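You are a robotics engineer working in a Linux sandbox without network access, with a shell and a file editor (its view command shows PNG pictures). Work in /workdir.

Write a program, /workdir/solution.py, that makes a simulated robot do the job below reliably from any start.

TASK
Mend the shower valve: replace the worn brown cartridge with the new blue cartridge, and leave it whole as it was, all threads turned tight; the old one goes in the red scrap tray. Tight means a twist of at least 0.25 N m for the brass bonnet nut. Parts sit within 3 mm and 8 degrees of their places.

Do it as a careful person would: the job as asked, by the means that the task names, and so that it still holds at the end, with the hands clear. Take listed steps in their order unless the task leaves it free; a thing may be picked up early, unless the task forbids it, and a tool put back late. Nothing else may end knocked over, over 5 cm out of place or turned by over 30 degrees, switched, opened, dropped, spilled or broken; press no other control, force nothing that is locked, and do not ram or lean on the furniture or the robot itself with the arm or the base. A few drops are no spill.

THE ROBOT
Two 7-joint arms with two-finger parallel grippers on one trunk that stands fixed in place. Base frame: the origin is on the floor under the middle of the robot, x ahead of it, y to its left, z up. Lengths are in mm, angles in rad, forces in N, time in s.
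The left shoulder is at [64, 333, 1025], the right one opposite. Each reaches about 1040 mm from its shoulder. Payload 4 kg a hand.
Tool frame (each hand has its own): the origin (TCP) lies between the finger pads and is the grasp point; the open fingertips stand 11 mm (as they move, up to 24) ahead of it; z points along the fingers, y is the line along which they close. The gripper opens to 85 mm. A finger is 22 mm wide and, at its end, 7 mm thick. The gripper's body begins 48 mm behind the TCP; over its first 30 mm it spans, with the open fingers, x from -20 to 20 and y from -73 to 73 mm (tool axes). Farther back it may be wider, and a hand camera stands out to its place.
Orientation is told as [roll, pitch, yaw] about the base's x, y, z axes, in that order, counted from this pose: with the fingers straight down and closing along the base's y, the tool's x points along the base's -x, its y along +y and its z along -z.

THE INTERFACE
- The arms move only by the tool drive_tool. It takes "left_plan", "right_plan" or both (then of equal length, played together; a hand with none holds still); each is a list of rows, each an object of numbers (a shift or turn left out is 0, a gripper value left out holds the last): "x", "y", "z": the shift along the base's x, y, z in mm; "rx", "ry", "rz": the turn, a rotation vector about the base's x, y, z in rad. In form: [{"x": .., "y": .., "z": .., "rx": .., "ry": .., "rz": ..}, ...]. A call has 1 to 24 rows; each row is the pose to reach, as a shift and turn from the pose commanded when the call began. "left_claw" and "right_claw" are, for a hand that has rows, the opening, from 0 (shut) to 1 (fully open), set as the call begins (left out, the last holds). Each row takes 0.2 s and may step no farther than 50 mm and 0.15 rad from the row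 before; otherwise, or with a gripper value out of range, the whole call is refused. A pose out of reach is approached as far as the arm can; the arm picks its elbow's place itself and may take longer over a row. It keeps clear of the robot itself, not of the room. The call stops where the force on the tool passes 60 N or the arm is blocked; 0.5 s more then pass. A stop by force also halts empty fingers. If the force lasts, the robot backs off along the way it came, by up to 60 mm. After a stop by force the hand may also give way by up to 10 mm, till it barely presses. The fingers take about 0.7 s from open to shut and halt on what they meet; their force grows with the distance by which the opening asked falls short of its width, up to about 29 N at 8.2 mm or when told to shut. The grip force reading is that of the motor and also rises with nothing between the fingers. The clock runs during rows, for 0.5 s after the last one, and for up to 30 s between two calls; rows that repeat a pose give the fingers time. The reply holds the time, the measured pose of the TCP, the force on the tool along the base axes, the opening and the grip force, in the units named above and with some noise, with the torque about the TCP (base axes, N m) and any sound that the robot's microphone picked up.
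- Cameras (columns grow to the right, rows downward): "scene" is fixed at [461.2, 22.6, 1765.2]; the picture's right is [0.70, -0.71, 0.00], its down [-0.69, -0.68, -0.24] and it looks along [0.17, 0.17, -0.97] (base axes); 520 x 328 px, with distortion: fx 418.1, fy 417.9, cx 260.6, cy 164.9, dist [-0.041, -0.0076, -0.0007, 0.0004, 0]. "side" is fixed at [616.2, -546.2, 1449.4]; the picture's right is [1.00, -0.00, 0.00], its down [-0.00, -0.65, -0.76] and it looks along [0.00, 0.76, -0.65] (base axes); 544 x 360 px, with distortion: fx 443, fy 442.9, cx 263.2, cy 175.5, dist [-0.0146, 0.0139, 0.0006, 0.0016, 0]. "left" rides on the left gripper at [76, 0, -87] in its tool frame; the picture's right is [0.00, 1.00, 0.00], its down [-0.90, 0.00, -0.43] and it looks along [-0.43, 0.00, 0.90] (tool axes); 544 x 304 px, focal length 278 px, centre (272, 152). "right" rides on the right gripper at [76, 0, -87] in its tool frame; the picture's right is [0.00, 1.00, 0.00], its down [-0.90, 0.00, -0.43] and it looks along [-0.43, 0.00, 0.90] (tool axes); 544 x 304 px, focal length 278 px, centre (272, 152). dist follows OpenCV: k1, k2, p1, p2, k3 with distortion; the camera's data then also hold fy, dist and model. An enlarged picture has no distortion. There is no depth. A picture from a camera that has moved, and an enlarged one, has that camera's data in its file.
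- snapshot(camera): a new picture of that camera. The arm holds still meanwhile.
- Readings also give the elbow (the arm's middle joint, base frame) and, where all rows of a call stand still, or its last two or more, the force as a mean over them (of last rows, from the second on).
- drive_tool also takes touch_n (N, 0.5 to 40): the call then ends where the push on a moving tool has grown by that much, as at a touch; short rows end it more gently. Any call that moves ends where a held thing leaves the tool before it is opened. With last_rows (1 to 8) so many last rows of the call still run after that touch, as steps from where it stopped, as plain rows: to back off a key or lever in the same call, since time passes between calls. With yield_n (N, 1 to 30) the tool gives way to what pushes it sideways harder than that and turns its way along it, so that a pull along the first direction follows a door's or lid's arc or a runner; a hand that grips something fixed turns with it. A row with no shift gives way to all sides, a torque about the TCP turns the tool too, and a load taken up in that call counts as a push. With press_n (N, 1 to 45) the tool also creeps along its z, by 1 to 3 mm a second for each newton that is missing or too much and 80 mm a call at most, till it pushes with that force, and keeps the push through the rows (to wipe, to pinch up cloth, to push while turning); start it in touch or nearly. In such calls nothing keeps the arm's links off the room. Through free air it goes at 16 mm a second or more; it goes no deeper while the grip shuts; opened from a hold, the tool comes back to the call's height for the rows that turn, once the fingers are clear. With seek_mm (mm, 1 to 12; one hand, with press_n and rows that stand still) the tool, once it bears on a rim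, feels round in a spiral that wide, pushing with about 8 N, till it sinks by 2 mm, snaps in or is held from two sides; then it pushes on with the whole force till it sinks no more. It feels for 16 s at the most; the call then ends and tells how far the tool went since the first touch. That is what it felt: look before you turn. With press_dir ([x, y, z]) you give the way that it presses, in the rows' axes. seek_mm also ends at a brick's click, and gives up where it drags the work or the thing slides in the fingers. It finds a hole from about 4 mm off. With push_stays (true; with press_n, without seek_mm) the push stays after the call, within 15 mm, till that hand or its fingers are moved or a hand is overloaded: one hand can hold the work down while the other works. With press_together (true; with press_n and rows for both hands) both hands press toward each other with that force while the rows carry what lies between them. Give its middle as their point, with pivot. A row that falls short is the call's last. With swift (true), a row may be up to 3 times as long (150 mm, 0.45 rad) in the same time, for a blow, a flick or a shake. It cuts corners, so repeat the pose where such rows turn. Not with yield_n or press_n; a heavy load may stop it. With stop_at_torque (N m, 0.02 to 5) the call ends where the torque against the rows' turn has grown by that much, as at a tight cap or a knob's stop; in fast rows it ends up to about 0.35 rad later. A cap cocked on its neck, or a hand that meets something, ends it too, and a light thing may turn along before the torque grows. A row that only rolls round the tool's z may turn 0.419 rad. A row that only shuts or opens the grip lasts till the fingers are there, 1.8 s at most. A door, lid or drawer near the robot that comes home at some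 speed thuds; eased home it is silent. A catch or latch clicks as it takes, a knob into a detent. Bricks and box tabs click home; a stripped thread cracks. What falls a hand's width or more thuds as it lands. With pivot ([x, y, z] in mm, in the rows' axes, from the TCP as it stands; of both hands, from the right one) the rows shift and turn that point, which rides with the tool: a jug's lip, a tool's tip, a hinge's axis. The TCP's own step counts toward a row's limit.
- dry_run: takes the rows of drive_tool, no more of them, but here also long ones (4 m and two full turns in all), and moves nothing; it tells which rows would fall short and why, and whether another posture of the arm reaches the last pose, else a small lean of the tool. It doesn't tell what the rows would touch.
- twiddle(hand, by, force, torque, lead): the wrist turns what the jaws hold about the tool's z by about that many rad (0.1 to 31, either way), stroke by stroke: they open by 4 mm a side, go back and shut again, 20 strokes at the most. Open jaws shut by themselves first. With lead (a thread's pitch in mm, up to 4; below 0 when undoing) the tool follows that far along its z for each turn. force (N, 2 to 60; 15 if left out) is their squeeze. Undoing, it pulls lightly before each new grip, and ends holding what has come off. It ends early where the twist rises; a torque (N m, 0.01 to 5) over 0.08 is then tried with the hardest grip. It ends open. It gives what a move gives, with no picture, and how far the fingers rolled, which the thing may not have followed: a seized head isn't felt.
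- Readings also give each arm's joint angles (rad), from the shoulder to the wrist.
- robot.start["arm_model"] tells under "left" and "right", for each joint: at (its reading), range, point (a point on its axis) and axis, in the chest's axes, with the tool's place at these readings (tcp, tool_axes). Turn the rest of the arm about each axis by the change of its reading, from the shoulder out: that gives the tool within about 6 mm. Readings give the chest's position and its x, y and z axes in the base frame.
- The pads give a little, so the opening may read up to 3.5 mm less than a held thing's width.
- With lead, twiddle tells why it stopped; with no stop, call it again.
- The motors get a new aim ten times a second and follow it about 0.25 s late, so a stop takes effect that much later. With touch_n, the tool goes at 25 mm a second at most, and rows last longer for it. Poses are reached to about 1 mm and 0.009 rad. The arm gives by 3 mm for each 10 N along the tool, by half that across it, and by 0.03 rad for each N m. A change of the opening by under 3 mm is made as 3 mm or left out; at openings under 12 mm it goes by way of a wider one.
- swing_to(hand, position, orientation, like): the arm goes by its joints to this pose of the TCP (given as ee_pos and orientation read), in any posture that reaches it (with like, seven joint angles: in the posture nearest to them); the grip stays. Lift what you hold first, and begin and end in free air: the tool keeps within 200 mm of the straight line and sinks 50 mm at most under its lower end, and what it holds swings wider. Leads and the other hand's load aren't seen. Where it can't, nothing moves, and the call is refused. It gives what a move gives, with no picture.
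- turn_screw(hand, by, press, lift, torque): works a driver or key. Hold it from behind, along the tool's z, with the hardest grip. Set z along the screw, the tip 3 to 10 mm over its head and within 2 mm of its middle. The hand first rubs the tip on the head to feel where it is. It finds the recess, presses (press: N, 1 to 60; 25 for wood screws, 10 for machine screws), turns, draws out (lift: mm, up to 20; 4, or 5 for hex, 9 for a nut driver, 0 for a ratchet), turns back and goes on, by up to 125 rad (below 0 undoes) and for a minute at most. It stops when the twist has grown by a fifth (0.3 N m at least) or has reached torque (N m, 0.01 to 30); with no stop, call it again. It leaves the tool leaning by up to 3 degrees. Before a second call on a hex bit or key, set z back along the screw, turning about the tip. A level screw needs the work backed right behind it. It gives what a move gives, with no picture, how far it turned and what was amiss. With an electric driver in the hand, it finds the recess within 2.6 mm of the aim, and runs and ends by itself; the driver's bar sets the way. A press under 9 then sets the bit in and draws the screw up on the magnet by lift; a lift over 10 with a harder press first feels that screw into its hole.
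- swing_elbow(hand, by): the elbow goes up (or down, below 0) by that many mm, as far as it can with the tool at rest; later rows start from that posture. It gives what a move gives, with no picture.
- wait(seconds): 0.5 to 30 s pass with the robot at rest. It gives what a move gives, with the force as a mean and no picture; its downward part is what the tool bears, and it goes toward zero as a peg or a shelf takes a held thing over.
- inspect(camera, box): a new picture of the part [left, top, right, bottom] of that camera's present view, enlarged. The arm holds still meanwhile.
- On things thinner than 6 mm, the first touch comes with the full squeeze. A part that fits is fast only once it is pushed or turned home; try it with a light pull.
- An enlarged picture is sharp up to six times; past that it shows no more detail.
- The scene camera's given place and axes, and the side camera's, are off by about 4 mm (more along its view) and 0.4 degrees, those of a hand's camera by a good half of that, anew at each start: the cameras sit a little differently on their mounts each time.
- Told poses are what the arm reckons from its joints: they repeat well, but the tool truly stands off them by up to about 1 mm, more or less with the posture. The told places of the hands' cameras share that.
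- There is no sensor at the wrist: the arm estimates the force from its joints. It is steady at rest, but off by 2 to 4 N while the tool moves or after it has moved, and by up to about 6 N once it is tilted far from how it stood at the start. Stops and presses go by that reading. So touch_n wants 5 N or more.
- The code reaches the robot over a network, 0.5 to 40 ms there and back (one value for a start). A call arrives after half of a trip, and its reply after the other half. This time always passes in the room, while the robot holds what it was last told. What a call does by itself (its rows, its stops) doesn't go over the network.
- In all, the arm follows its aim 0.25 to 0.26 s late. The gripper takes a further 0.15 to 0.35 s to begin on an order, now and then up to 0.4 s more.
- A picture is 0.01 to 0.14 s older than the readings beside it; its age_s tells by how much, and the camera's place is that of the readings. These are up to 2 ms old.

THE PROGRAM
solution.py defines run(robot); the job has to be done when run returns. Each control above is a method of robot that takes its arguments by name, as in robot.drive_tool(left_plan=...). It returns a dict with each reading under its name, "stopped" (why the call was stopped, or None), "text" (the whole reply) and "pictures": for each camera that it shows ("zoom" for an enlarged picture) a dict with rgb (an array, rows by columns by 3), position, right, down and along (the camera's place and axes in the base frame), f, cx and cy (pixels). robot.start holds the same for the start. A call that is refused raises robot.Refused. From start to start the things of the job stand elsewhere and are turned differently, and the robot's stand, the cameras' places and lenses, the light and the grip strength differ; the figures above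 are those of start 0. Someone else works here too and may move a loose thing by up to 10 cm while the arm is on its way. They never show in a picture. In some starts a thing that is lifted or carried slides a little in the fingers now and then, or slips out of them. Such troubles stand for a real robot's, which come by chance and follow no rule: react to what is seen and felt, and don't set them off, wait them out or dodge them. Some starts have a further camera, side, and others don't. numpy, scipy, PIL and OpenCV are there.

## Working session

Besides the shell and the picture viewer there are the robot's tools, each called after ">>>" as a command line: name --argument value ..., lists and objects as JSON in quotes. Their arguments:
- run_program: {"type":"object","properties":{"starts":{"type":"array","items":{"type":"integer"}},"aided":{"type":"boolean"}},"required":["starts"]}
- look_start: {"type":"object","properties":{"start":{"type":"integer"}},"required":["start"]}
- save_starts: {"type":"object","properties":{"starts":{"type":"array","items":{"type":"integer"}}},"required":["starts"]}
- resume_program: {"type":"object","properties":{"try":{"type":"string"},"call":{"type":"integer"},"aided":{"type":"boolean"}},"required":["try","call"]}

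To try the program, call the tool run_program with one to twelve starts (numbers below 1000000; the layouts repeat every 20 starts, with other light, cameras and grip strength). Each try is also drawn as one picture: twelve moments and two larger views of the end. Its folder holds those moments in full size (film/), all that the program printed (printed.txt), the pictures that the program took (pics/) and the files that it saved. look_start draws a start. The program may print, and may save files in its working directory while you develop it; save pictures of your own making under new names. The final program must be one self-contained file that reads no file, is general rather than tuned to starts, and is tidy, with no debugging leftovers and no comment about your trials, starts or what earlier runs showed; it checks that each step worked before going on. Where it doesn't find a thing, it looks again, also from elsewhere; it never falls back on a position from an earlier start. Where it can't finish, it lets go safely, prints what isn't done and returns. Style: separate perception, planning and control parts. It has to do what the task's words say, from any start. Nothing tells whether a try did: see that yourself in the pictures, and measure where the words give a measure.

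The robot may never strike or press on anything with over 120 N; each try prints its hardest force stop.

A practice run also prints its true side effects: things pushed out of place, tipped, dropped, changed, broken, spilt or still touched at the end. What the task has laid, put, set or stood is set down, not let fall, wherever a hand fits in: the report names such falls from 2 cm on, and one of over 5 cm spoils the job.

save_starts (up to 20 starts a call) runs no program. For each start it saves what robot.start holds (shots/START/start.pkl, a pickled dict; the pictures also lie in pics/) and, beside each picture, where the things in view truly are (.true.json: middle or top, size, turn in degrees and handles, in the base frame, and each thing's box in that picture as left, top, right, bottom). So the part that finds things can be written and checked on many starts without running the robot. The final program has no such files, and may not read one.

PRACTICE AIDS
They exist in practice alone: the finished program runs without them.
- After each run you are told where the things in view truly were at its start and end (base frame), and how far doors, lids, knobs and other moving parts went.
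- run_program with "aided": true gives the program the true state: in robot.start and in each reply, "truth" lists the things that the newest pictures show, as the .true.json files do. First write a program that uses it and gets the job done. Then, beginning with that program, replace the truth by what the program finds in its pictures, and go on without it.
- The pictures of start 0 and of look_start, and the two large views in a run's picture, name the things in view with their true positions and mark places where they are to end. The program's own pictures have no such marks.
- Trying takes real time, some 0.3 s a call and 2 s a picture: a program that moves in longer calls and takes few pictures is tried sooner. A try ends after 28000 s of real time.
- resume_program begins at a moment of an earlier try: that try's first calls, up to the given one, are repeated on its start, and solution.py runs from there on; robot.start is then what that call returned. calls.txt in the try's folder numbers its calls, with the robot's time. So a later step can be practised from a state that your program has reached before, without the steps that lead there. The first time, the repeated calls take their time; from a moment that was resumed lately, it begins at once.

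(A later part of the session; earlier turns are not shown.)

```bash
cd /workdir && cat src/b_parts.py src/c_perception.py
```

```text
from a_geometry import *  # dev
# ======================================================================================
# The parts and the hand. A part's frame lies in the middle of its foot, x towards lever or key.
# ======================================================================================

HANDLE_SHAPE = Shape(
    [(0, 0, 0), (16, 0, 1), (15.6, 27.9, 1), (13.9, 30, 1), (0, 30, 0)],
    boxes=[(15, 74, -6.3, 6.3, 18.5, 25.8)],
    marks=[((0, 5.2, 30.1), 3.1), ((0, -5.2, 30.1), 3.1)])
PLATE_SHAPE = Shape([(25.3, 0, 1), (65, 0, 1), (65, 2.5, 1), (28, 7, 0), (28, 19.7, 1), (25.3, 19.7, 1)],
                    spacing=3)
SLEEVE_SHAPE = Shape([(22, 0, 1), (28.9, 0, 1), (28.9, 4.2, 1), (24.7, 4.2, 0), (24.7, 41, 1), (23.4, 44.7, 1),
                      (20, 46, 0), (9.3, 46, 1), (9.3, 41.3, 1), (22, 41.3, 0)])
NUT_SHAPE = Shape([(17, 0, 1), (20.8, 0, 1), (20.8, 27, 1), (19.8, 28, 1), (9.3, 28, 1), (9.3, 24.3, 1),
                   (17, 24.3, 0)])
CARTRIDGE_OUTLINE = [(0, 0, 0), (12.1, 0, 1), (12.1, 48, 1), (8.5, 48, 0), (8.5, 57.7, 1), (0, 57.7, 0)]
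CARTRIDGE_BOXES = [(-4.3, 4.3, -4.3, 4.3, 57.7, 86), (11.5, 15.6, -3, 3, 26, 46)]
OLD_SHAPE = Shape(CARTRIDGE_OUTLINE, CARTRIDGE_BOXES, spacing=1.5)
NEW_SHAPE = Shape(CARTRIDGE_OUTLINE, CARTRIDGE_BOXES, spacing=1.5,
                  marks=[((0, 0, height), 12.3) for height in (6.7, 8.5, 17.7, 19.5)])
BODY_SHAPE = Shape([(0, -20, 0), (29, -20, 0), (29, 0.2, 1), (16.4, 0.2, 0), (16.4, 16.8, 1), (15, 17.3, 1),
                    (12.6, 17.3, 1), (12.6, -16, 0), (0, -16, 0)])


def fingertips_ahead(opening):
    return 24.3 - 13.3 * (opening / 85) ** 2


def hand_shape(opening):
    """The gripper with its cameras and the wrist, in the tool frame."""
    tip, half = fingertips_ahead(opening), opening / 2
    finger = [(11.5, half, half + 9, tip - 8, tip), (11.5, half, half + 16, tip - 38, tip - 8),
              (18, half, half + 33, tip - 62, tip - 35), (20, 0, 53 + half / 2, -105, -48)]
    boxes = [(-x, x, *sorted((side * y0, side * y1)), z0, z1) for x, y0, y1, z0, z1 in finger for side in (1, -1)]
    return Shape(boxes=boxes, spacing=8)
from a_geometry import *  # dev
# ======================================================================================
# Perception: pictures, and fitting the edges of a shape to them
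# ======================================================================================

RAY_STEPS = np.r_[np.arange(1.0, 16), np.arange(16, 130, 2.5)]


class View:
    """A picture, its camera, and the screens (shape, pose) that may hide things in it."""

    def __init__(self, picture, mount_error=np.eye(4), screens=()):
        axes = np.column_stack([picture[key] for key in ("right", "down", "along")])
        self.told = pose_of(Rotation.from_matrix(axes).as_matrix(), picture["position"])
        self.pose = self.told @ mount_error
        self.focus, self.centre = picture["f"], np.array([picture["cx"], picture["cy"]])
        self.screens = list(screens)
        rgb = np.asarray(picture["rgb"], np.float32)
        self.size = np.array(rgb.shape[1::-1])
        self.tone = np.log(rgb + 0.2 * rgb.mean())
        self._fields = {}

    @property
    def eye(self):
        return self.pose[:3, 3]

    def project(self, points, pose=None):
        local = apply(inverse(self.pose if pose is None else pose), points)
        return self.centre + self.focus * local[..., :2] / np.maximum(local[..., 2:], 1.0)

    def holds(self, pixels, border=2):
        return np.all((pixels >= border) & (pixels < self.size - 1 - border), -1)

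    def scale_at(self, point):
        """Pixels per mm."""
        return self.focus / max((point - self.eye) @ self.pose[:3, 2], 30.0)

    def hidden(self, points, screens):
        rays = points[:, None] + unit(self.eye - points)[:, None] * RAY_STEPS[:, None]
        hidden = np.zeros(len(points), bool)
        for shape, pose in screens:
            hidden |= shape.distance(apply(inverse(pose), rays)).min(1) < -0.4
        return hidden

    def outline(self, shape, pose):
        """The visible edge points of a shape, in its own frame, with their normals in the picture."""
        points, tangents = shape.edges(apply(inverse(pose), self.eye))
        pixels = self.project(apply(pose, points))
        along = self.project(apply(pose, points + 0.1 * tangents)) - pixels
        seen = self.holds(pixels) & ~self.hidden(apply(pose, points), [(shape, pose)] + self.screens)
        return points[seen], unit(along[seen])[:, ::-1] * [1, -1]

    def field(self, blur):
        """For each pixel, how clear an edge is there, as a vector at twice its normal's angle."""
        blur = round(2 ** (round(2 * np.log2(max(blur, 0.7))) / 2), 2)
        if blur not in self._fields:
            tone = cv2.GaussianBlur(self.tone, (0, 0), max(0.5 * blur, 0.6))
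            gx, gy = cv2.Sobel(tone, -1, 1, 0), cv2.Sobel(tone, -1, 0, 1)
            tensor = np.dstack([term.sum(2) for term in (gx * gx - gy * gy, 2 * gx * gy, gx * gx + gy * gy)])
            tensor = cv2.GaussianBlur(tensor, (0, 0), 0.7 * blur)
            self._fields[blur] = tensor[..., :2] / (tensor[..., 2:] + 4 * np.median(tensor[..., 2]))
        return self._fields[blur]

    def agreement(self, pixels, normals, blur):
        """From -1 to 1: how well the picture shows edges with these normals at these pixels."""
        columns, rows = np.moveaxis(np.clip(np.round(pixels), 0, self.size - 1).astype(int), -1, 0)
        doubled = np.stack([normals[:, 0] ** 2 - normals[:, 1] ** 2, 2 * normals[:, 0] * normals[:, 1]], -1)
        return (self.field(blur)[rows, columns] * doubled).sum(-1) * self.holds(pixels)

    def nearest_edges(self, pixels, normals, reach):
        """The edge that best suits each pixel within reach along its normal, and how clear it is."""
        step = max(reach / 10, 0.4)
        offsets = np.arange(-12, 13) * step
        tone = cv2.GaussianBlur(self.tone, (0, 0), max(step, 0.7))
        lines = pixels[:, None] + offsets[:, None] * normals[:, None]
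        aside = (normals[:, ::-1] * [1, -1])[:, None] * max(2 * step, 1.5)
        profile = sum(cv2.remap(tone, (lines + side * aside).astype(np.float32), None, cv2.INTER_LINEAR,
                                borderMode=cv2.BORDER_REPLICATE) for side in (-1, 0, 1))
        slope = np.linalg.norm(profile[:, 2:] - profile[:, :-2], axis=2)
        before, here, after = slope[:, :-2], slope[:, 1:-1], slope[:, 2:]
        clarity = here ** 2 / (here ** 2 + 4 * np.median(here) ** 2 + 1e-9)
        merit = clarity * np.exp(-2 * (offsets[2:-2] / reach) ** 2) * ((here >= before) & (here > after))
        best = np.arange(len(pixels)), merit.argmax(1)
        between = 0.5 * (before - after)[best] / np.minimum((before - 2 * here + after)[best], -1e-9)
        found = offsets[2:-2][best[1]] + step * np.clip(between, -0.5, 0.5)
        return pixels + found[:, None] * normals, clarity[best] * (merit[best] > 0)


def motion(amounts, about=np.zeros(3)):
    """A shift (three amounts) and a turn about a point (three more)."""
    return shift(amounts[:3]) @ turn(amounts[3:], about)


def match_edges(view, shape, pose, reach):
    """Pairs the shape's edges with the picture's. Gives a function of the shape's and the camera's
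    pose that tells the misses in mm, and the pairs' weights."""
    points, normals = view.outline(shape, pose)
    if len(points) < 8:
        return (lambda *poses: np.zeros(0)), np.zeros(0)
    scale = view.scale_at(apply(pose, shape.middle))
    targets, weights = view.nearest_edges(view.project(apply(pose, points)), normals, max(reach * scale, 1.5))

    def misses(shape_pose, camera_pose=None):
        return ((view.project(apply(shape_pose, points), camera_pose) - targets) * normals).sum(1) / scale
    return misses, weights


def robust_solve(misses, weights, amounts, spread):
    """Gauss-Newton with Cauchy weights. The amounts are in units of their expected size."""
    for _ in range(3):
        miss = misses(amounts)
        slopes = np.stack([misses(amounts + 1e-3 * axis) - miss for axis in np.eye(len(amounts))], 1) / 1e-3
        weighted = slopes.T * weights / (spread ** 2 + miss ** 2) / 8
        amounts = amounts - np.linalg.solve(weighted @ slopes + np.eye(len(amounts)), weighted @ miss + amounts)
    return amounts


def refine(views, shape, pose, freedom, reaches=(3, 2, 1.2, 0.8, 0.6)):
    """The pose that best fits the pictures. Each row of freedom is a motion that it may make."""
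    freedom, middle = np.asarray(freedom, float), apply(pose, shape.middle)
    amounts = np.zeros(len(freedom))

    def moved(by):
        return motion(by @ freedom, middle) @ pose

    for reach in reaches:
        parts, weights = zip(*(match_edges(view, shape, moved(amounts), reach) for view in views))
        amounts = robust_solve(lambda by: np.concatenate([part(moved(by)) for part in parts]),
                               np.concatenate(weights), amounts, reach / 3)
    return moved(amounts)


def rate(views, shape, pose, shifts=np.zeros((1, 3)), blur=0.4):
    """The mean agreement of the shape's visible edges with the pictures, for each of the shifts."""
    total, count = np.zeros(len(shifts)), 0
    for view in views:
        points, normals = view.outline(shape, pose)
        pixels = view.project(apply(pose, points) + shifts[:, None])
        total += view.agreement(pixels, normals, blur * view.scale_at(apply(pose, shape.middle))).sum(1)
        count += len(points)
    return total / max(count, 0.2 * len(shape.points))
```

```bash
cd /workdir && cat lib0.py && cat tmp/collect.py && cat dev/data.py dev/ov.py dev/dims.py
```

```text
import numpy as np, cv2, pickle, time
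from scipy.spatial.transform import Rotation as Rot
R0=np.diag([-1.,1.,-1.])
def rot_of(rpy): return Rot.from_euler('xyz',rpy).as_matrix()@R0
def Rz(a): return Rot.from_rotvec([0,0,a]).as_matrix()
def Ry(a): return Rot.from_rotvec([0,a,0]).as_matrix()
def Rx(a): return Rot.from_rotvec([a,0,0]).as_matrix()
class Arm:
    def __init__(s,robot,hand):
        s.r=robot; s.h=hand; s.last=robot.start; s.sync()
    def sync(s):
        s.p=np.array(s.last[s.h+'_ee_pos'],float); s.R=rot_of(s.last[s.h+'_orientation'])
    def show(s,tag=''):
        l=s.last;h=s.h
        log(tag,l['clock'],l[h+'_ee_pos'],l[h+'_orientation'],'F',l[h+'_force'],'Tz',l[h+'_ft_torque'][2],'w',l[h+'_grip_width'],l[h+'_grip_force'],(l['stopped'] or '')[:90])
    def go(s,p=None,R=None,claw=None,step=45,astep=0.14,hold=0,**kw):
        p=s.p.copy() if p is None else np.array(p,float); R=s.R.copy() if R is None else R
        while True:
            d=p-s.p; rv=Rot.from_matrix(R@s.R.T).as_rotvec()
            n=max(1,int(np.ceil(max(np.linalg.norm(d)/step,np.linalg.norm(rv)/astep))))
            m=min(n,24-hold)
            rows=[dict(zip(['x','y','z','rx','ry','rz'],map(float,np.r_[d,rv]*(i+1)/n))) for i in range(m)]
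            if m==n: rows+=[rows[-1]]*hold
            a={s.h+'_plan':rows}
            if claw is not None: a[s.h+'_claw']=float(claw)
            s.last=s.r.drive_tool(**a,**kw)
            if s.last['stopped']: s.sync(); return s.last
            s.p=s.p+d*m/n; s.R=Rot.from_rotvec(rv*m/n).as_matrix()@s.R
            if m==n: return s.last
def keep(res,name,cam=None):
    pics=res['pictures']
    p=pics[cam] if cam else list(pics.values())[0]
    cv2.imwrite(name+'.png',p['rgb'][:,:,::-1]); pickle.dump(p,open(name+'.pkl','wb'))
    return p

def log(*a):
    with open('log.txt','a') as f: print(*a,file=f)
def truth(res,*only):
    t=res.get('truth')
    for x in (t if isinstance(t,list) else t.get('things',[])) if t else []:
        if any(o in x['name'] for o in only): log('   T',x['name'],x.get('centre'),x.get('yaw'),x.get('tilt'),x.get('foot_top_z'))
def extra(res):
    log('   X',[l for l in res['text'].split('\n') if not l.startswith(('left_','right_','chest','clock','left joints'))])
def orbit(robot,L,c,name,z=60,zoom=(182,40,362,140),yaws=(-np.pi/2,)):
    for i,y in enumerate(yaws):
        L.go([c[0],c[1],c[2]+z],Rz(y)@R0)
        r=robot.snapshot(camera='left'); keep(r,f'{name}{i}')
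        p=r['pictures']['left']; d=np.array(c)-p['position']
        u=p['cx']+p['f']*d@p['right']/(d@p['along']); v=p['cy']+p['f']*d@p['down']/(d@p['along'])
        keep(robot.inspect(camera='left',box=[int(u-80),int(max(v-55,0)),int(u+80),int(max(v-55,0)+110)]),f'{name}{i}z')
    return r
def fine(L,p,R=None,n=3):
    p=np.array(p,float); L.go(p,R)
    for i in range(n):
        e=p-np.array(L.last[L.h+'_ee_pos'])
        if np.abs(e[:2]).max()<0.3: break
        L.go(L.p+e*[1,1,0])
    log('   fine',i,np.round(p-np.array(L.last[L.h+'_ee_pos']),1))
def turn(L,a,**kw):
    n=int(np.ceil(abs(a)/1.5))
    for i in range(n):
        r=L.go(None,Rz(a/n)@L.R,**kw)
        if r['stopped']: break
    return r
def q(L): log('  q',L.last['left_joint angles'],L.last['left_elbow'],L.last.get("left joints allow a turn about the tool's z of"))
import numpy as np, cv2, pickle, time
from scipy.spatial.transform import Rotation as Rot
R0=np.diag([-1.,1.,-1.])
def rot_of(rpy): return Rot.from_euler('xyz',rpy).as_matrix()@R0
def Rz(a): return Rot.from_rotvec([0,0,a]).as_matrix()
def Ry(a): return Rot.from_rotvec([0,a,0]).as_matrix()
def Rx(a): return Rot.from_rotvec([a,0,0]).as_matrix()
class Arm:
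    def __init__(s,robot,hand):
        s.r=robot; s.h=hand; s.last=robot.start; s.sync()
    def sync(s):
        s.p=np.array(s.last[s.h+'_ee_pos'],float); s.R=rot_of(s.last[s.h+'_orientation'])
    def show(s,tag=''):
        l=s.last;h=s.h
        log(tag,l['clock'],l[h+'_ee_pos'],l[h+'_orientation'],'F',l[h+'_force'],'Tz',l[h+'_ft_torque'][2],'w',l[h+'_grip_width'],l[h+'_grip_force'],(l['stopped'] or '')[:90])
    def go(s,p=None,R=None,claw=None,step=45,astep=0.14,hold=0,**kw):
        p=s.p.copy() if p is None else np.array(p,float); R=s.R.copy() if R is None else R
        while True:
            d=p-s.p; rv=Rot.from_matrix(R@s.R.T).as_rotvec()
            n=max(1,int(np.ceil(max(np.linalg.norm(d)/step,np.linalg.norm(rv)/astep))))
            m=min(n,24-hold)
            rows=[dict(zip(['x','y','z','rx','ry','rz'],map(float,np.r_[d,rv]*(i+1)/n))) for i in range(m)]
            if m==n: rows+=[rows[-1]]*hold
            a={s.h+'_plan':rows}
            if claw is not None: a[s.h+'_claw']=float(claw)
            s.last=s.r.drive_tool(**a,**kw)
            if s.last['stopped']: s.sync(); return s.last
            s.p=s.p+d*m/n; s.R=Rot.from_rotvec(rv*m/n).as_matrix()@s.R
            if m==n: return s.last
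def keep(res,name,cam=None):
    pics=res['pictures']
    p=pics[cam] if cam else list(pics.values())[0]
    cv2.imwrite(name+'.png',p['rgb'][:,:,::-1]); pickle.dump(p,open(name+'.pkl','wb'))
    return p

def log(*a):
    with open('log.txt','a') as f: print(*a,file=f)
def truth(res,*only):
    t=res.get('truth')
    for x in (t if isinstance(t,list) else t.get('things',[])) if t else []:
        if any(o in x['name'] for o in only): log('   T',x['name'],x.get('centre'),x.get('yaw'),x.get('tilt'),x.get('foot_top_z'))
def extra(res):
    log('   X',[l for l in res['text'].split('\n') if not l.startswith(('left_','right_','chest','clock','left joints'))])
def orbit(robot,L,c,name,z=60,zoom=(182,40,362,140),yaws=(-np.pi/2,)):
    for i,y in enumerate(yaws):
        L.go([c[0],c[1],c[2]+z],Rz(y)@R0)
        r=robot.snapshot(camera='left'); keep(r,f'{name}{i}')
        p=r['pictures']['left']; d=np.array(c)-p['position']
        u=p['cx']+p['f']*d@p['right']/(d@p['along']); v=p['cy']+p['f']*d@p['down']/(d@p['along'])
        keep(robot.inspect(camera='left',box=[int(u-80),int(max(v-55,0)),int(u+80),int(max(v-55,0)+110)]),f'{name}{i}z')
    return r
def fine(L,p,R=None,n=3):
    p=np.array(p,float); L.go(p,R)
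    for i in range(n):
        e=p-np.array(L.last[L.h+'_ee_pos'])
        if np.abs(e[:2]).max()<0.3: break
        L.go(L.p+e*[1,1,0])
    log('   fine',i,np.round(p-np.array(L.last[L.h+'_ee_pos']),1))
def turn(L,a,**kw):
    n=int(np.ceil(abs(a)/1.5))
    for i in range(n):
        r=L.go(None,Rz(a/n)@L.R,**kw)
        if r['stopped']: break
    return r
def q(L): log('  q',L.last['left_joint angles'],L.last['left_elbow'],L.last.get("left joints allow a turn about the tool's z of"))
class Kin:
    def __init__(s,m,chest):
        s.at=np.array(m['at']); s.pt=np.array(m['point'])+chest; s.ax=np.array(m['axis']); s.ax/=np.linalg.norm(s.ax,axis=1)[:,None]; s.tcp=np.array(m['tcp'])+chest; s.R=np.array(m['tool_axes']).T
    def fk(s,q):
        R=np.eye(3); t=np.zeros(3); P=[];A=[]
        for p,a,d in zip(s.pt,s.ax,q-s.at):
            P.append(R@p+t);A.append(R@a); Rj=Rot.from_rotvec(a*d).as_matrix(); t=t+R@(p-Rj@p); R=R@Rj
        return R@s.tcp+t,R@s.R,np.array(P),np.array(A)
    def track(s,q,p,R,n=30):
        q=np.array(q,float); p0,Ra,_,_=s.fk(q); 
        for i in range(1,n+1):
            pi=p0+(p-p0)*i/n; Ri=Rot.from_rotvec(np.array(R)*i/n).as_matrix()@Ra
            for k in range(2):
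                x,Rx,P,A=s.fk(q); J=np.vstack([np.cross(A,x-P).T/1000,A.T])
                q+=np.linalg.pinv(J)@np.r_[(pi-x)/1000,Rot.from_matrix(Ri@Rx.T).as_rotvec()]
        return q

    def swivel(s,q):
        P=s.fk(q)[2]; a=P[5]-P[1]; a/=np.linalg.norm(a); n=np.cross(a,[0,0,1]); n/=np.linalg.norm(n); up=np.cross(n,a); e=P[3]-P[1]
        return np.arctan2(e@n,e@up)
    def lean(s,q,want):
        q=np.array(q,float); p,R,_,_=s.fk(q)
        for i in range(200):
            x,Rx,P,A=s.fk(q); J=np.vstack([np.cross(A,x-P).T/1000,A.T]); n=np.linalg.svd(J)[2][-1]
            e=want-s.swivel(q); g=(s.swivel(q+1e-3*n)-s.swivel(q))/1e-3
            q+=np.linalg.pinv(J)@np.r_[(p-x)/1000,Rot.from_matrix(R@Rx.T).as_rotvec()]+n*np.clip(e/g,-.05,.05)
            if abs(e)<2e-3: break
        return q

K={}; M={}
def things(r):
    t=r['truth']; return [x for x in (t if isinstance(t,list) else t.get('things',[])) if 'centre' in x and 'plug' not in x['name'] and 'cord' not in x['name']]
def shot(robot,L,name,c=None,rad=40,cam='left'):
    l=L.last; Rt=rot_of(l['left_orientation']); pt=np.array(l['left_ee_pos'])
    if c is None: r=robot.snapshot(camera=cam)
    else:
        if cam=='left': pos=pt+Rt@M['p']; A=Rt@M['R']; f,cx,cy,W,H=M['f'],272,152,544,304
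        else:
            p=robot.start['pictures'][cam]; pos=p['position']; A=np.array([p['right'],p['down'],p['along']]).T; f,cx,cy=p['f'],p['cx'],p['cy']; H,W=p['rgb'].shape[:2]
        d=(np.array(c)-pos)@A; u=cx+f*d[0]/d[2]; v=cy+f*d[1]/d[2]; h=min(f*rad/d[2],H/2); w=h*W/H
        u=np.clip(u,w,W-w); v=np.clip(v,h,H-h)
        r=robot.inspect(camera=cam,box=[int(u-w),int(v-h),int(u+w),int(v+h)])
    for x in things(r): K[x['name']]=x
    p=list(r['pictures'].values())[0]; p['reading']={k:v for k,v in l.items() if k.startswith('left')}; p['truth']=things(r); p['cam']=cam
    pickle.dump(p,open(name+'.pkl','wb')); cv2.imwrite(name+'.png',p['rgb'][:,:,::-1])
def axis(n):
    x=K[n]; c=np.array(x['centre'],float); a=np.radians(x['yaw']-90)
    return c[:2]-{'lever handle':29.5,'new blue cartridge':1.7,'worn brown cartridge':1.7}.get(n,0)*np.array([np.cos(a),np.sin(a)])
def ori(yaw,pitch=0): return Rz(np.pi+yaw)@Ry(pitch)@R0
def views(robot,L,name,a,top,mid,rad,claw=1,ls=((0,0,30),(-1.57,0,30),(-1.57,-.5,45),(1.3,0,70))):
    for i,(y,pt,h) in enumerate(ls):
        if i==0: L.go([*L.p[:2],max(L.p[2],935)]); L.go([*a,max(top+h+11,935)],ori(y,pt),claw=claw)
        if i==3: L.go(None,ori(0))
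        L.go([*a,top+h+11],ori(y,pt),hold=1); shot(robot,L,f'{name}{i}',[*a,mid],rad)
    L.go([*a,935],ori(0))
def carry(robot,L,n,tag,dz,w,to,yaw,h,rad,a=None,held=False):
    if not held:
        a=axis(n) if a is None else a; foot=K[n]['foot_top_z'][0]
        L.go([*L.p[:2],940]); L.go([*a,940],ori(yaw),claw=w); L.go([*a,foot+dz+30]); L.go([*a,foot+dz],step=10); L.go(claw=0,hold=3)
        shot(robot,L,tag+'_grip',[*a,foot+h/2],rad); L.go([*a,foot+dz+50],step=6)
    L.go([*L.p[:2],895+dz],step=20); L.show(tag); shot(robot,L,tag+'_held',L.p+[0,0,h/2-dz],rad)
    if M['under']:
        p,R=L.p.copy(),L.R.copy(); L.go([480,150,1050],ori(0)); L.go([480,-100,1100],Rx(-1.9)@ori(0)); shot(robot,L,tag+'_under',L.p+L.R[:,2]*(dz-h/2),max(rad,45),'side')
        L.go(None,Rx(-0.7)@ori(0)); shot(robot,L,tag+'_beside',L.p+L.R[:,2]*(dz-h/2),max(rad,45),'side'); L.go([480,150,1050],ori(0)); L.go(p,R)
    if to is None: return
    L.go([*to,895+dz],step=25); L.go([*to,740+dz+15],step=25); shot(robot,L,tag+'_low',L.p+[0,0,h/2-dz],rad); L.go([*to,740+dz-10],touch_n=6); L.go(claw=w,hold=2); L.go([*to,900]); shot(robot,L,'x')
def run(robot):
    try: run2(robot)
    except Exception:
        import traceback; log(traceback.format_exc())
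def run2(robot):
    L=Arm(robot,'left'); p=robot.start['pictures']['left']; M.update(p=L.R.T@(p['position']-L.p),R=L.R.T@np.array([p['right'],p['down'],p['along']]).T,f=p['f']); log(M)
    for x in things(robot.start): K[x['name']]=x
    V=axis('chrome sleeve'); b=axis('new blue cartridge'); M['under']=bool(V[0]>640 and 'side' in robot.start['pictures'])
    Rr=Arm(robot,'right'); Rr.go([300,-400,1150])
    L.last=Rr.last; q7=L.last['left_joint angles'][6]; shot(robot,L,'scene0',cam='scene')
    L.go([L.p[0],min(L.p[1],V[1]+130),1080]); turn(L,np.sign(q7)*np.pi); 
    L.go([V[0]-30,V[1]+50,1020],ori(0)); 
    k=Kin(robot.start['arm_model']['left'],np.array(robot.start['chest position'])); like=k.lean(L.last['left_joint angles'],0.55)
    L.last=robot.swing_to(hand='left',position=L.last['left_ee_pos'],orientation=L.last['left_orientation'],like=list(map(float,like))); L.sync()
    L.go([V[0]-80,V[1]+50,1120],ori(0,.45)); shot(robot,L,'survey0'); L.go([V[0]-30,V[1]+50,1080],ori(0)); shot(robot,L,'survey1')
    views(robot,L,'whole',V,887,865,48,ls=((0,0,30),(-1.57,0,30),(-1.57,-.5,45),(1.57,0,30),(-.7,.4,80),(0.7,0,110)))
    spots=[V+s for s in ([-115,225],[-135,105],[-120,-75],[25,235],[20,165],[-140,20]) if np.linalg.norm(V+s-b)>100]
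    carry(robot,L,'lever handle','handle',25,.65,V+[-115,-75],0,31,36); views(robot,L,'handle',axis('lever handle'),790,760,50)
    views(robot,L,'noh',V,880,845,70)
    carry(robot,L,'round trim plate','plate',28,1,spots[0],-.8,20,70); views(robot,L,'plate',axis('round trim plate'),790,750,70)
    views(robot,L,'nop',V,880,845,45)
    carry(robot,L,'chrome sleeve','sleeve',44,.9,spots[1],-.8,46,38); views(robot,L,'sleeve',axis('chrome sleeve'),790,765,42)
    views(robot,L,'nos',V,880,835,45)
    L.go([*V,900],ori(0),claw=.62); L.go([*V,847],step=10)
    for i in range(8):
        L.last=robot.twiddle(hand='left',by=-7.5,lead=-1.5,force=30); L.sync(); L.show('tw')
        if L.last['stopped']: break
        L.go([*V,L.p[2]],Rz(L.last['left_orientation'][2])@R0)
    shot(robot,L,'nut_grip',L.p+[0,0,-12],35); L.go(L.p+[0,0,45],step=6)
    ns=[s for s in ([20,165],[-140,20],[25,235]) if np.linalg.norm(V+s-b)>80][0]
    carry(robot,L,'brass bonnet nut','nut',29,.62,V+ns,0,28,35,held=True); L.go(None,ori(0)); views(robot,L,'nut',axis('brass bonnet nut'),790,755,35)
    views(robot,L,'old',V,880,840,45)
    carry(robot,L,'worn brown cartridge','old',82,.4,None,0,86,45,a=V); shot(robot,L,'oldw')
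    t=np.array(K['red scrap tray']['centre'][:2])-[15,0]; L.go([*t,970]); shot(robot,L,'trayw'); L.go([*t,845]); shot(robot,L,'trayl'); L.go([*t,815],touch_n=6); L.go(claw=.4,hold=2); L.go([*t,930]); shot(robot,L,'traye')
    views(robot,L,'bore',V,850,815,45)
    L.go([V[0]-80,V[1]+50,1120],ori(0,.45)); shot(robot,L,'survey2')
    views(robot,L,'new',axis('new blue cartridge'),826,790,42)
    y=(np.radians(K['new blue cartridge']['yaw'])+np.pi/4)%(np.pi/2)-np.pi/4
    carry(robot,L,'new blue cartridge','new',82,.4,axis('new blue cartridge'),y,86,45)
import pickle,glob,numpy as np,cv2
from scipy.spatial.transform import Rotation as Rot
from scipy.optimize import least_squares
R0=np.diag([-1.,1.,-1.])
def load(s,n,run='018'):
    try: return pickle.load(open(f'/workdir/runs/{run}_start{s}/{n}.pkl','rb'))
    except FileNotFoundError: return None
def cam(p,d=np.zeros(6)):
    A=np.array([p['right'],p['down'],p['along']]).T
    return A@Rot.from_rotvec(d[3:]).as_matrix(), np.array(p['position'])+A@d[:3]
def proj(p,X,d=np.zeros(6)):
    A,c=cam(p,d); Q=(np.asarray(X,float)-c)@A
    return np.stack([p['cx']+p['f']*Q[...,0]/Q[...,2],p['cy']+p['f']*Q[...,1]/Q[...,2]],-1)
def tr(p,name):
    for t in p['truth']:
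        if t['name'].startswith(name): return t
def dots(p,near):
    L=np.log(cv2.GaussianBlur(p['rgb'].astype(np.float32),(0,0),.8)+8); out=[]
    for m in (L[...,0]-L[...,1],L[...,2]-L[...,0]):
        u,v=np.round(proj(p,near)).astype(int); r=int(p['f']*13/np.linalg.norm(np.array(p['position'])-near))
        k=np.zeros(m.shape,np.uint8); cv2.circle(k,(int(u),int(v)),r,1,-1); vals=m[k>0]; th=(np.median(vals)+np.percentile(vals,98))/2
        n,lab,st,c=cv2.connectedComponentsWithStats(((m>th)&(k>0)).astype(np.uint8)); i=1+np.argmax(st[1:,4]); out.append(c[i])
    return np.array(out)
import sys; sys.path.insert(0,'/workdir/src')
from data import *
from a_geometry import *
cal=pickle.load(open('/workdir/dev/cal0.pkl','rb'))
def profile(s,n,c,zr,rr,sc=12):
    """picture resampled on the vertical plane through the axis that faces the camera"""
    p=load(s,n); A,e=cam(p,cal[s]); b=unit(np.r_[(e-c)[:2],0]); side=np.cross(Z,b)
    r,z=np.meshgrid(np.arange(-rr,rr,1/sc),np.arange(zr[1],zr[0],-1/sc))
    uv=proj(p,c+r[...,None]*side+z[...,None]*Z,cal[s]).astype(np.float32)
    return cv2.remap(p['rgb'],uv[...,0],uv[...,1],cv2.INTER_CUBIC)
def show(s,n,items,sc=2.5,gam=.7,crop=None):
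    p=load(s,n); A,e=cam(p,cal.get(s,np.zeros(6)))
    im=cv2.resize(((p['rgb'][:,:,::-1]/255.)**gam*255).astype(np.uint8),None,fx=sc,fy=sc,interpolation=cv2.INTER_CUBIC)
    for sh,T in items:
        P,_=sh.edges(apply(inverse(T),e)); P=apply(T,P); ray=P[:,None]+unit(e-P)[:,None]*np.r_[np.arange(1,20,.8),np.arange(20,110,2)][:,None]
        ok=np.ones(len(P),bool)
        for s2,T2 in items: ok&=s2.distance(apply(inverse(T2),ray)).min(1)>-.4
        for u in (proj(p,P[ok],cal[s])+.5)*sc-.5: cv2.circle(im,tuple(np.round(u*8).astype(int)),10,(0,255,0),-1,cv2.LINE_AA,3)
    if crop: w=im.shape[1]; im=im[:,int(w*(.5-crop/2)):int(w*(.5+crop/2))]
    return im
def tile(ims,cols,out='/workdir/tmp/s.jpg'):
    H=max(i.shape[0] for i in ims);W=max(i.shape[1] for i in ims); S=np.zeros((-(-len(ims)//cols)*H,cols*W,3),np.uint8)
    for k,i in enumerate(ims): S[k//cols*H:k//cols*H+i.shape[0],k%cols*W:k%cols*W+i.shape[1]]=i
    cv2.imwrite(out,S,[1,90])
from ov import *
from c_perception import *
def hand(w):
    tip=24.3-13.3*(w/85)**2; h=w/2; B=[]
    for s in (1,-1):
        for x,y0,y1,z0,z1 in [(12,h-.5,h+10,tip-8,tip+1),(12,h-.5,h+17,tip-38,tip-8),(19,h,h+34,tip-62,tip-34),(20,0,54+h/2,-105,-48)]:
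            B.append([-x,x,*sorted((s*y0,s*y1)),z0,z1])
    return Shape(boxes=B,spacing=10)
def tool(p):
    r=p['reading']; return pose_of(Rot.from_euler('xyz',r['left_orientation']).as_matrix()@R0,r['left_ee_pos'])
def view(s,n,screens=()):
    p=load(s,n); return View(p,motion(cal[s]),[(hand(p['reading']['left_grip_width']),tool(p))]+list(screens))
MODELS=dict(
 handle=(dict(r=16,rt=14.2,r2=15.6,zt=28.2,w=6,z0=17,z1=26,L=75,dy=5.2,dr=3.2,dz=30.4),lambda d:Shape([(0,0,0),(d['r'],0,1),(d['r2'],d['zt'],1),(d['rt'],30,1),(0,30,0)],[(15,d['L'],-d['w'],d['w'],d['z0'],d['z1'])],[((0,d['dy'],d['dz']),d['dr']),((0,-d['dy'],d['dz']),d['dr'])])),
 plate=(dict(r=65,t=2.2,rc=28,h=20,ri=25.2),lambda d:Shape([(d['ri'],0,1),(d['r'],0,1),(d['r'],d['t'],1),(d['rc'],7,0),(d['rc'],d['h'],1),(d['ri'],d['h'],1)])),
 sleeve=(dict(rf=28.6,t=4,r=24.6,z2=42,zt=44.4,rt=23.4,rh=9.2,zh=42.5),lambda d:Shape([(22,0,1),(d['rf'],0,1),(d['rf'],d['t'],1),(d['r'],d['t'],0),(d['r'],d['z2'],1),(d['rt'],d['zt'],1),(20,46,0),(d['rh'],46,1),(d['rh'],d['zh'],1),(22,d['zh'],0)])),
 nut=(dict(r=20.8,zt=27,rt=19.8,rh=9.3,zh=25.5),lambda d:Shape([(17,0,1),(d['r'],0,1),(d['r'],d['zt'],1),(d['rt'],28,1),(d['rh'],28,1),(d['rh'],d['zh'],1),(17,d['zh'],0)])),
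 new=(dict(r=12,zb=48,rn=8,zn=56.5,s=4.5,k=15.5,kw=3,k0=26,k1=45,o1=7.6,o2=18.6,ro=12.3,e=.8),lambda d:Shape([(0,0,0),(d['r'],0,1),(d['r'],d['zb'],1),(d['rn'],d['zb'],0),(d['rn'],d['zn'],1),(0,d['zn'],0)],[(-d['s'],d['s'],-d['s'],d['s'],d['zn'],86),(11.5,d['k'],-d['kw'],d['kw'],d['k0'],d['k1'])],[((0,0,d[o]+e),d['ro']) for o in('o1','o2') for e in(-d['e'],d['e'])],spacing=1.5)),
 bore=(dict(rf=29,zf=0,rn=16,z2=15.6,rt=14.8,zn=17.4,ri=12.6),lambda d:Shape([(0,-20,0),(d['rf'],-20,0),(d['rf'],d['zf'],1),(d['rn'],d['zf'],0),(d['rn'],d['z2'],1),(d['rt'],d['zn'],1),(d['ri'],d['zn'],1),(d['ri'],-15,0),(0,-15,0)])),
)
NAME=dict(handle='lever',plate='round',sleeve='chrome',nut='brass',new='new blue',old='worn')
def true_pose(p,k):
    t=tr(p,NAME[k]); a=np.radians(t['yaw']-90); off=dict(handle=29.5,new=1.7,old=1.7).get(k,0)
    return upright([t['centre'][0]-off*np.cos(a),t['centre'][1]-off*np.sin(a),t['foot_top_z'][0]],a)
F4=np.diag([2,2,1.5,0,0,.05])[[0,1,2,5]]
def cases(k):
    out=[]
    for s in (0,4,7,15,17,18):
        if k=='nut' and s not in(7,17): continue
        if k in('sleeve','bore') and s==0: continue
        if k=='new' and s in(0,15): continue
        p=load(s,k+'0'); T=true_pose(p,k) if k!='bore' else upright([*tr(load(s,'whole0'),'chrome')['centre'][:2],810])
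        out.append((s,[view(s,f'{k}{i}') for i in range(4) if (k,s,i)!=('handle',17,0)],shift([-.3,0,.2])@T))
    return out
if __name__=='__main__':
    ims=[]
    for k in sys.argv[1:]:
        d,make=MODELS[k]; sh=make(d)
        for s,vs,T in cases(k):
            T2=refine(vs,sh,T,F4); print(k,s,np.round(T2[:3,3]-T[:3,3],2),round(np.degrees(wrap(yaw_of(T2)-yaw_of(T))),1),np.round([rate([v],sh,T2)[0] for v in vs],2))
            if s==17: ims+=[show(s,f'{k}{i}',[(sh,T2)],sc=1.8,crop=.62) for i in (0,2,3)]
    tile(ims,3)
```

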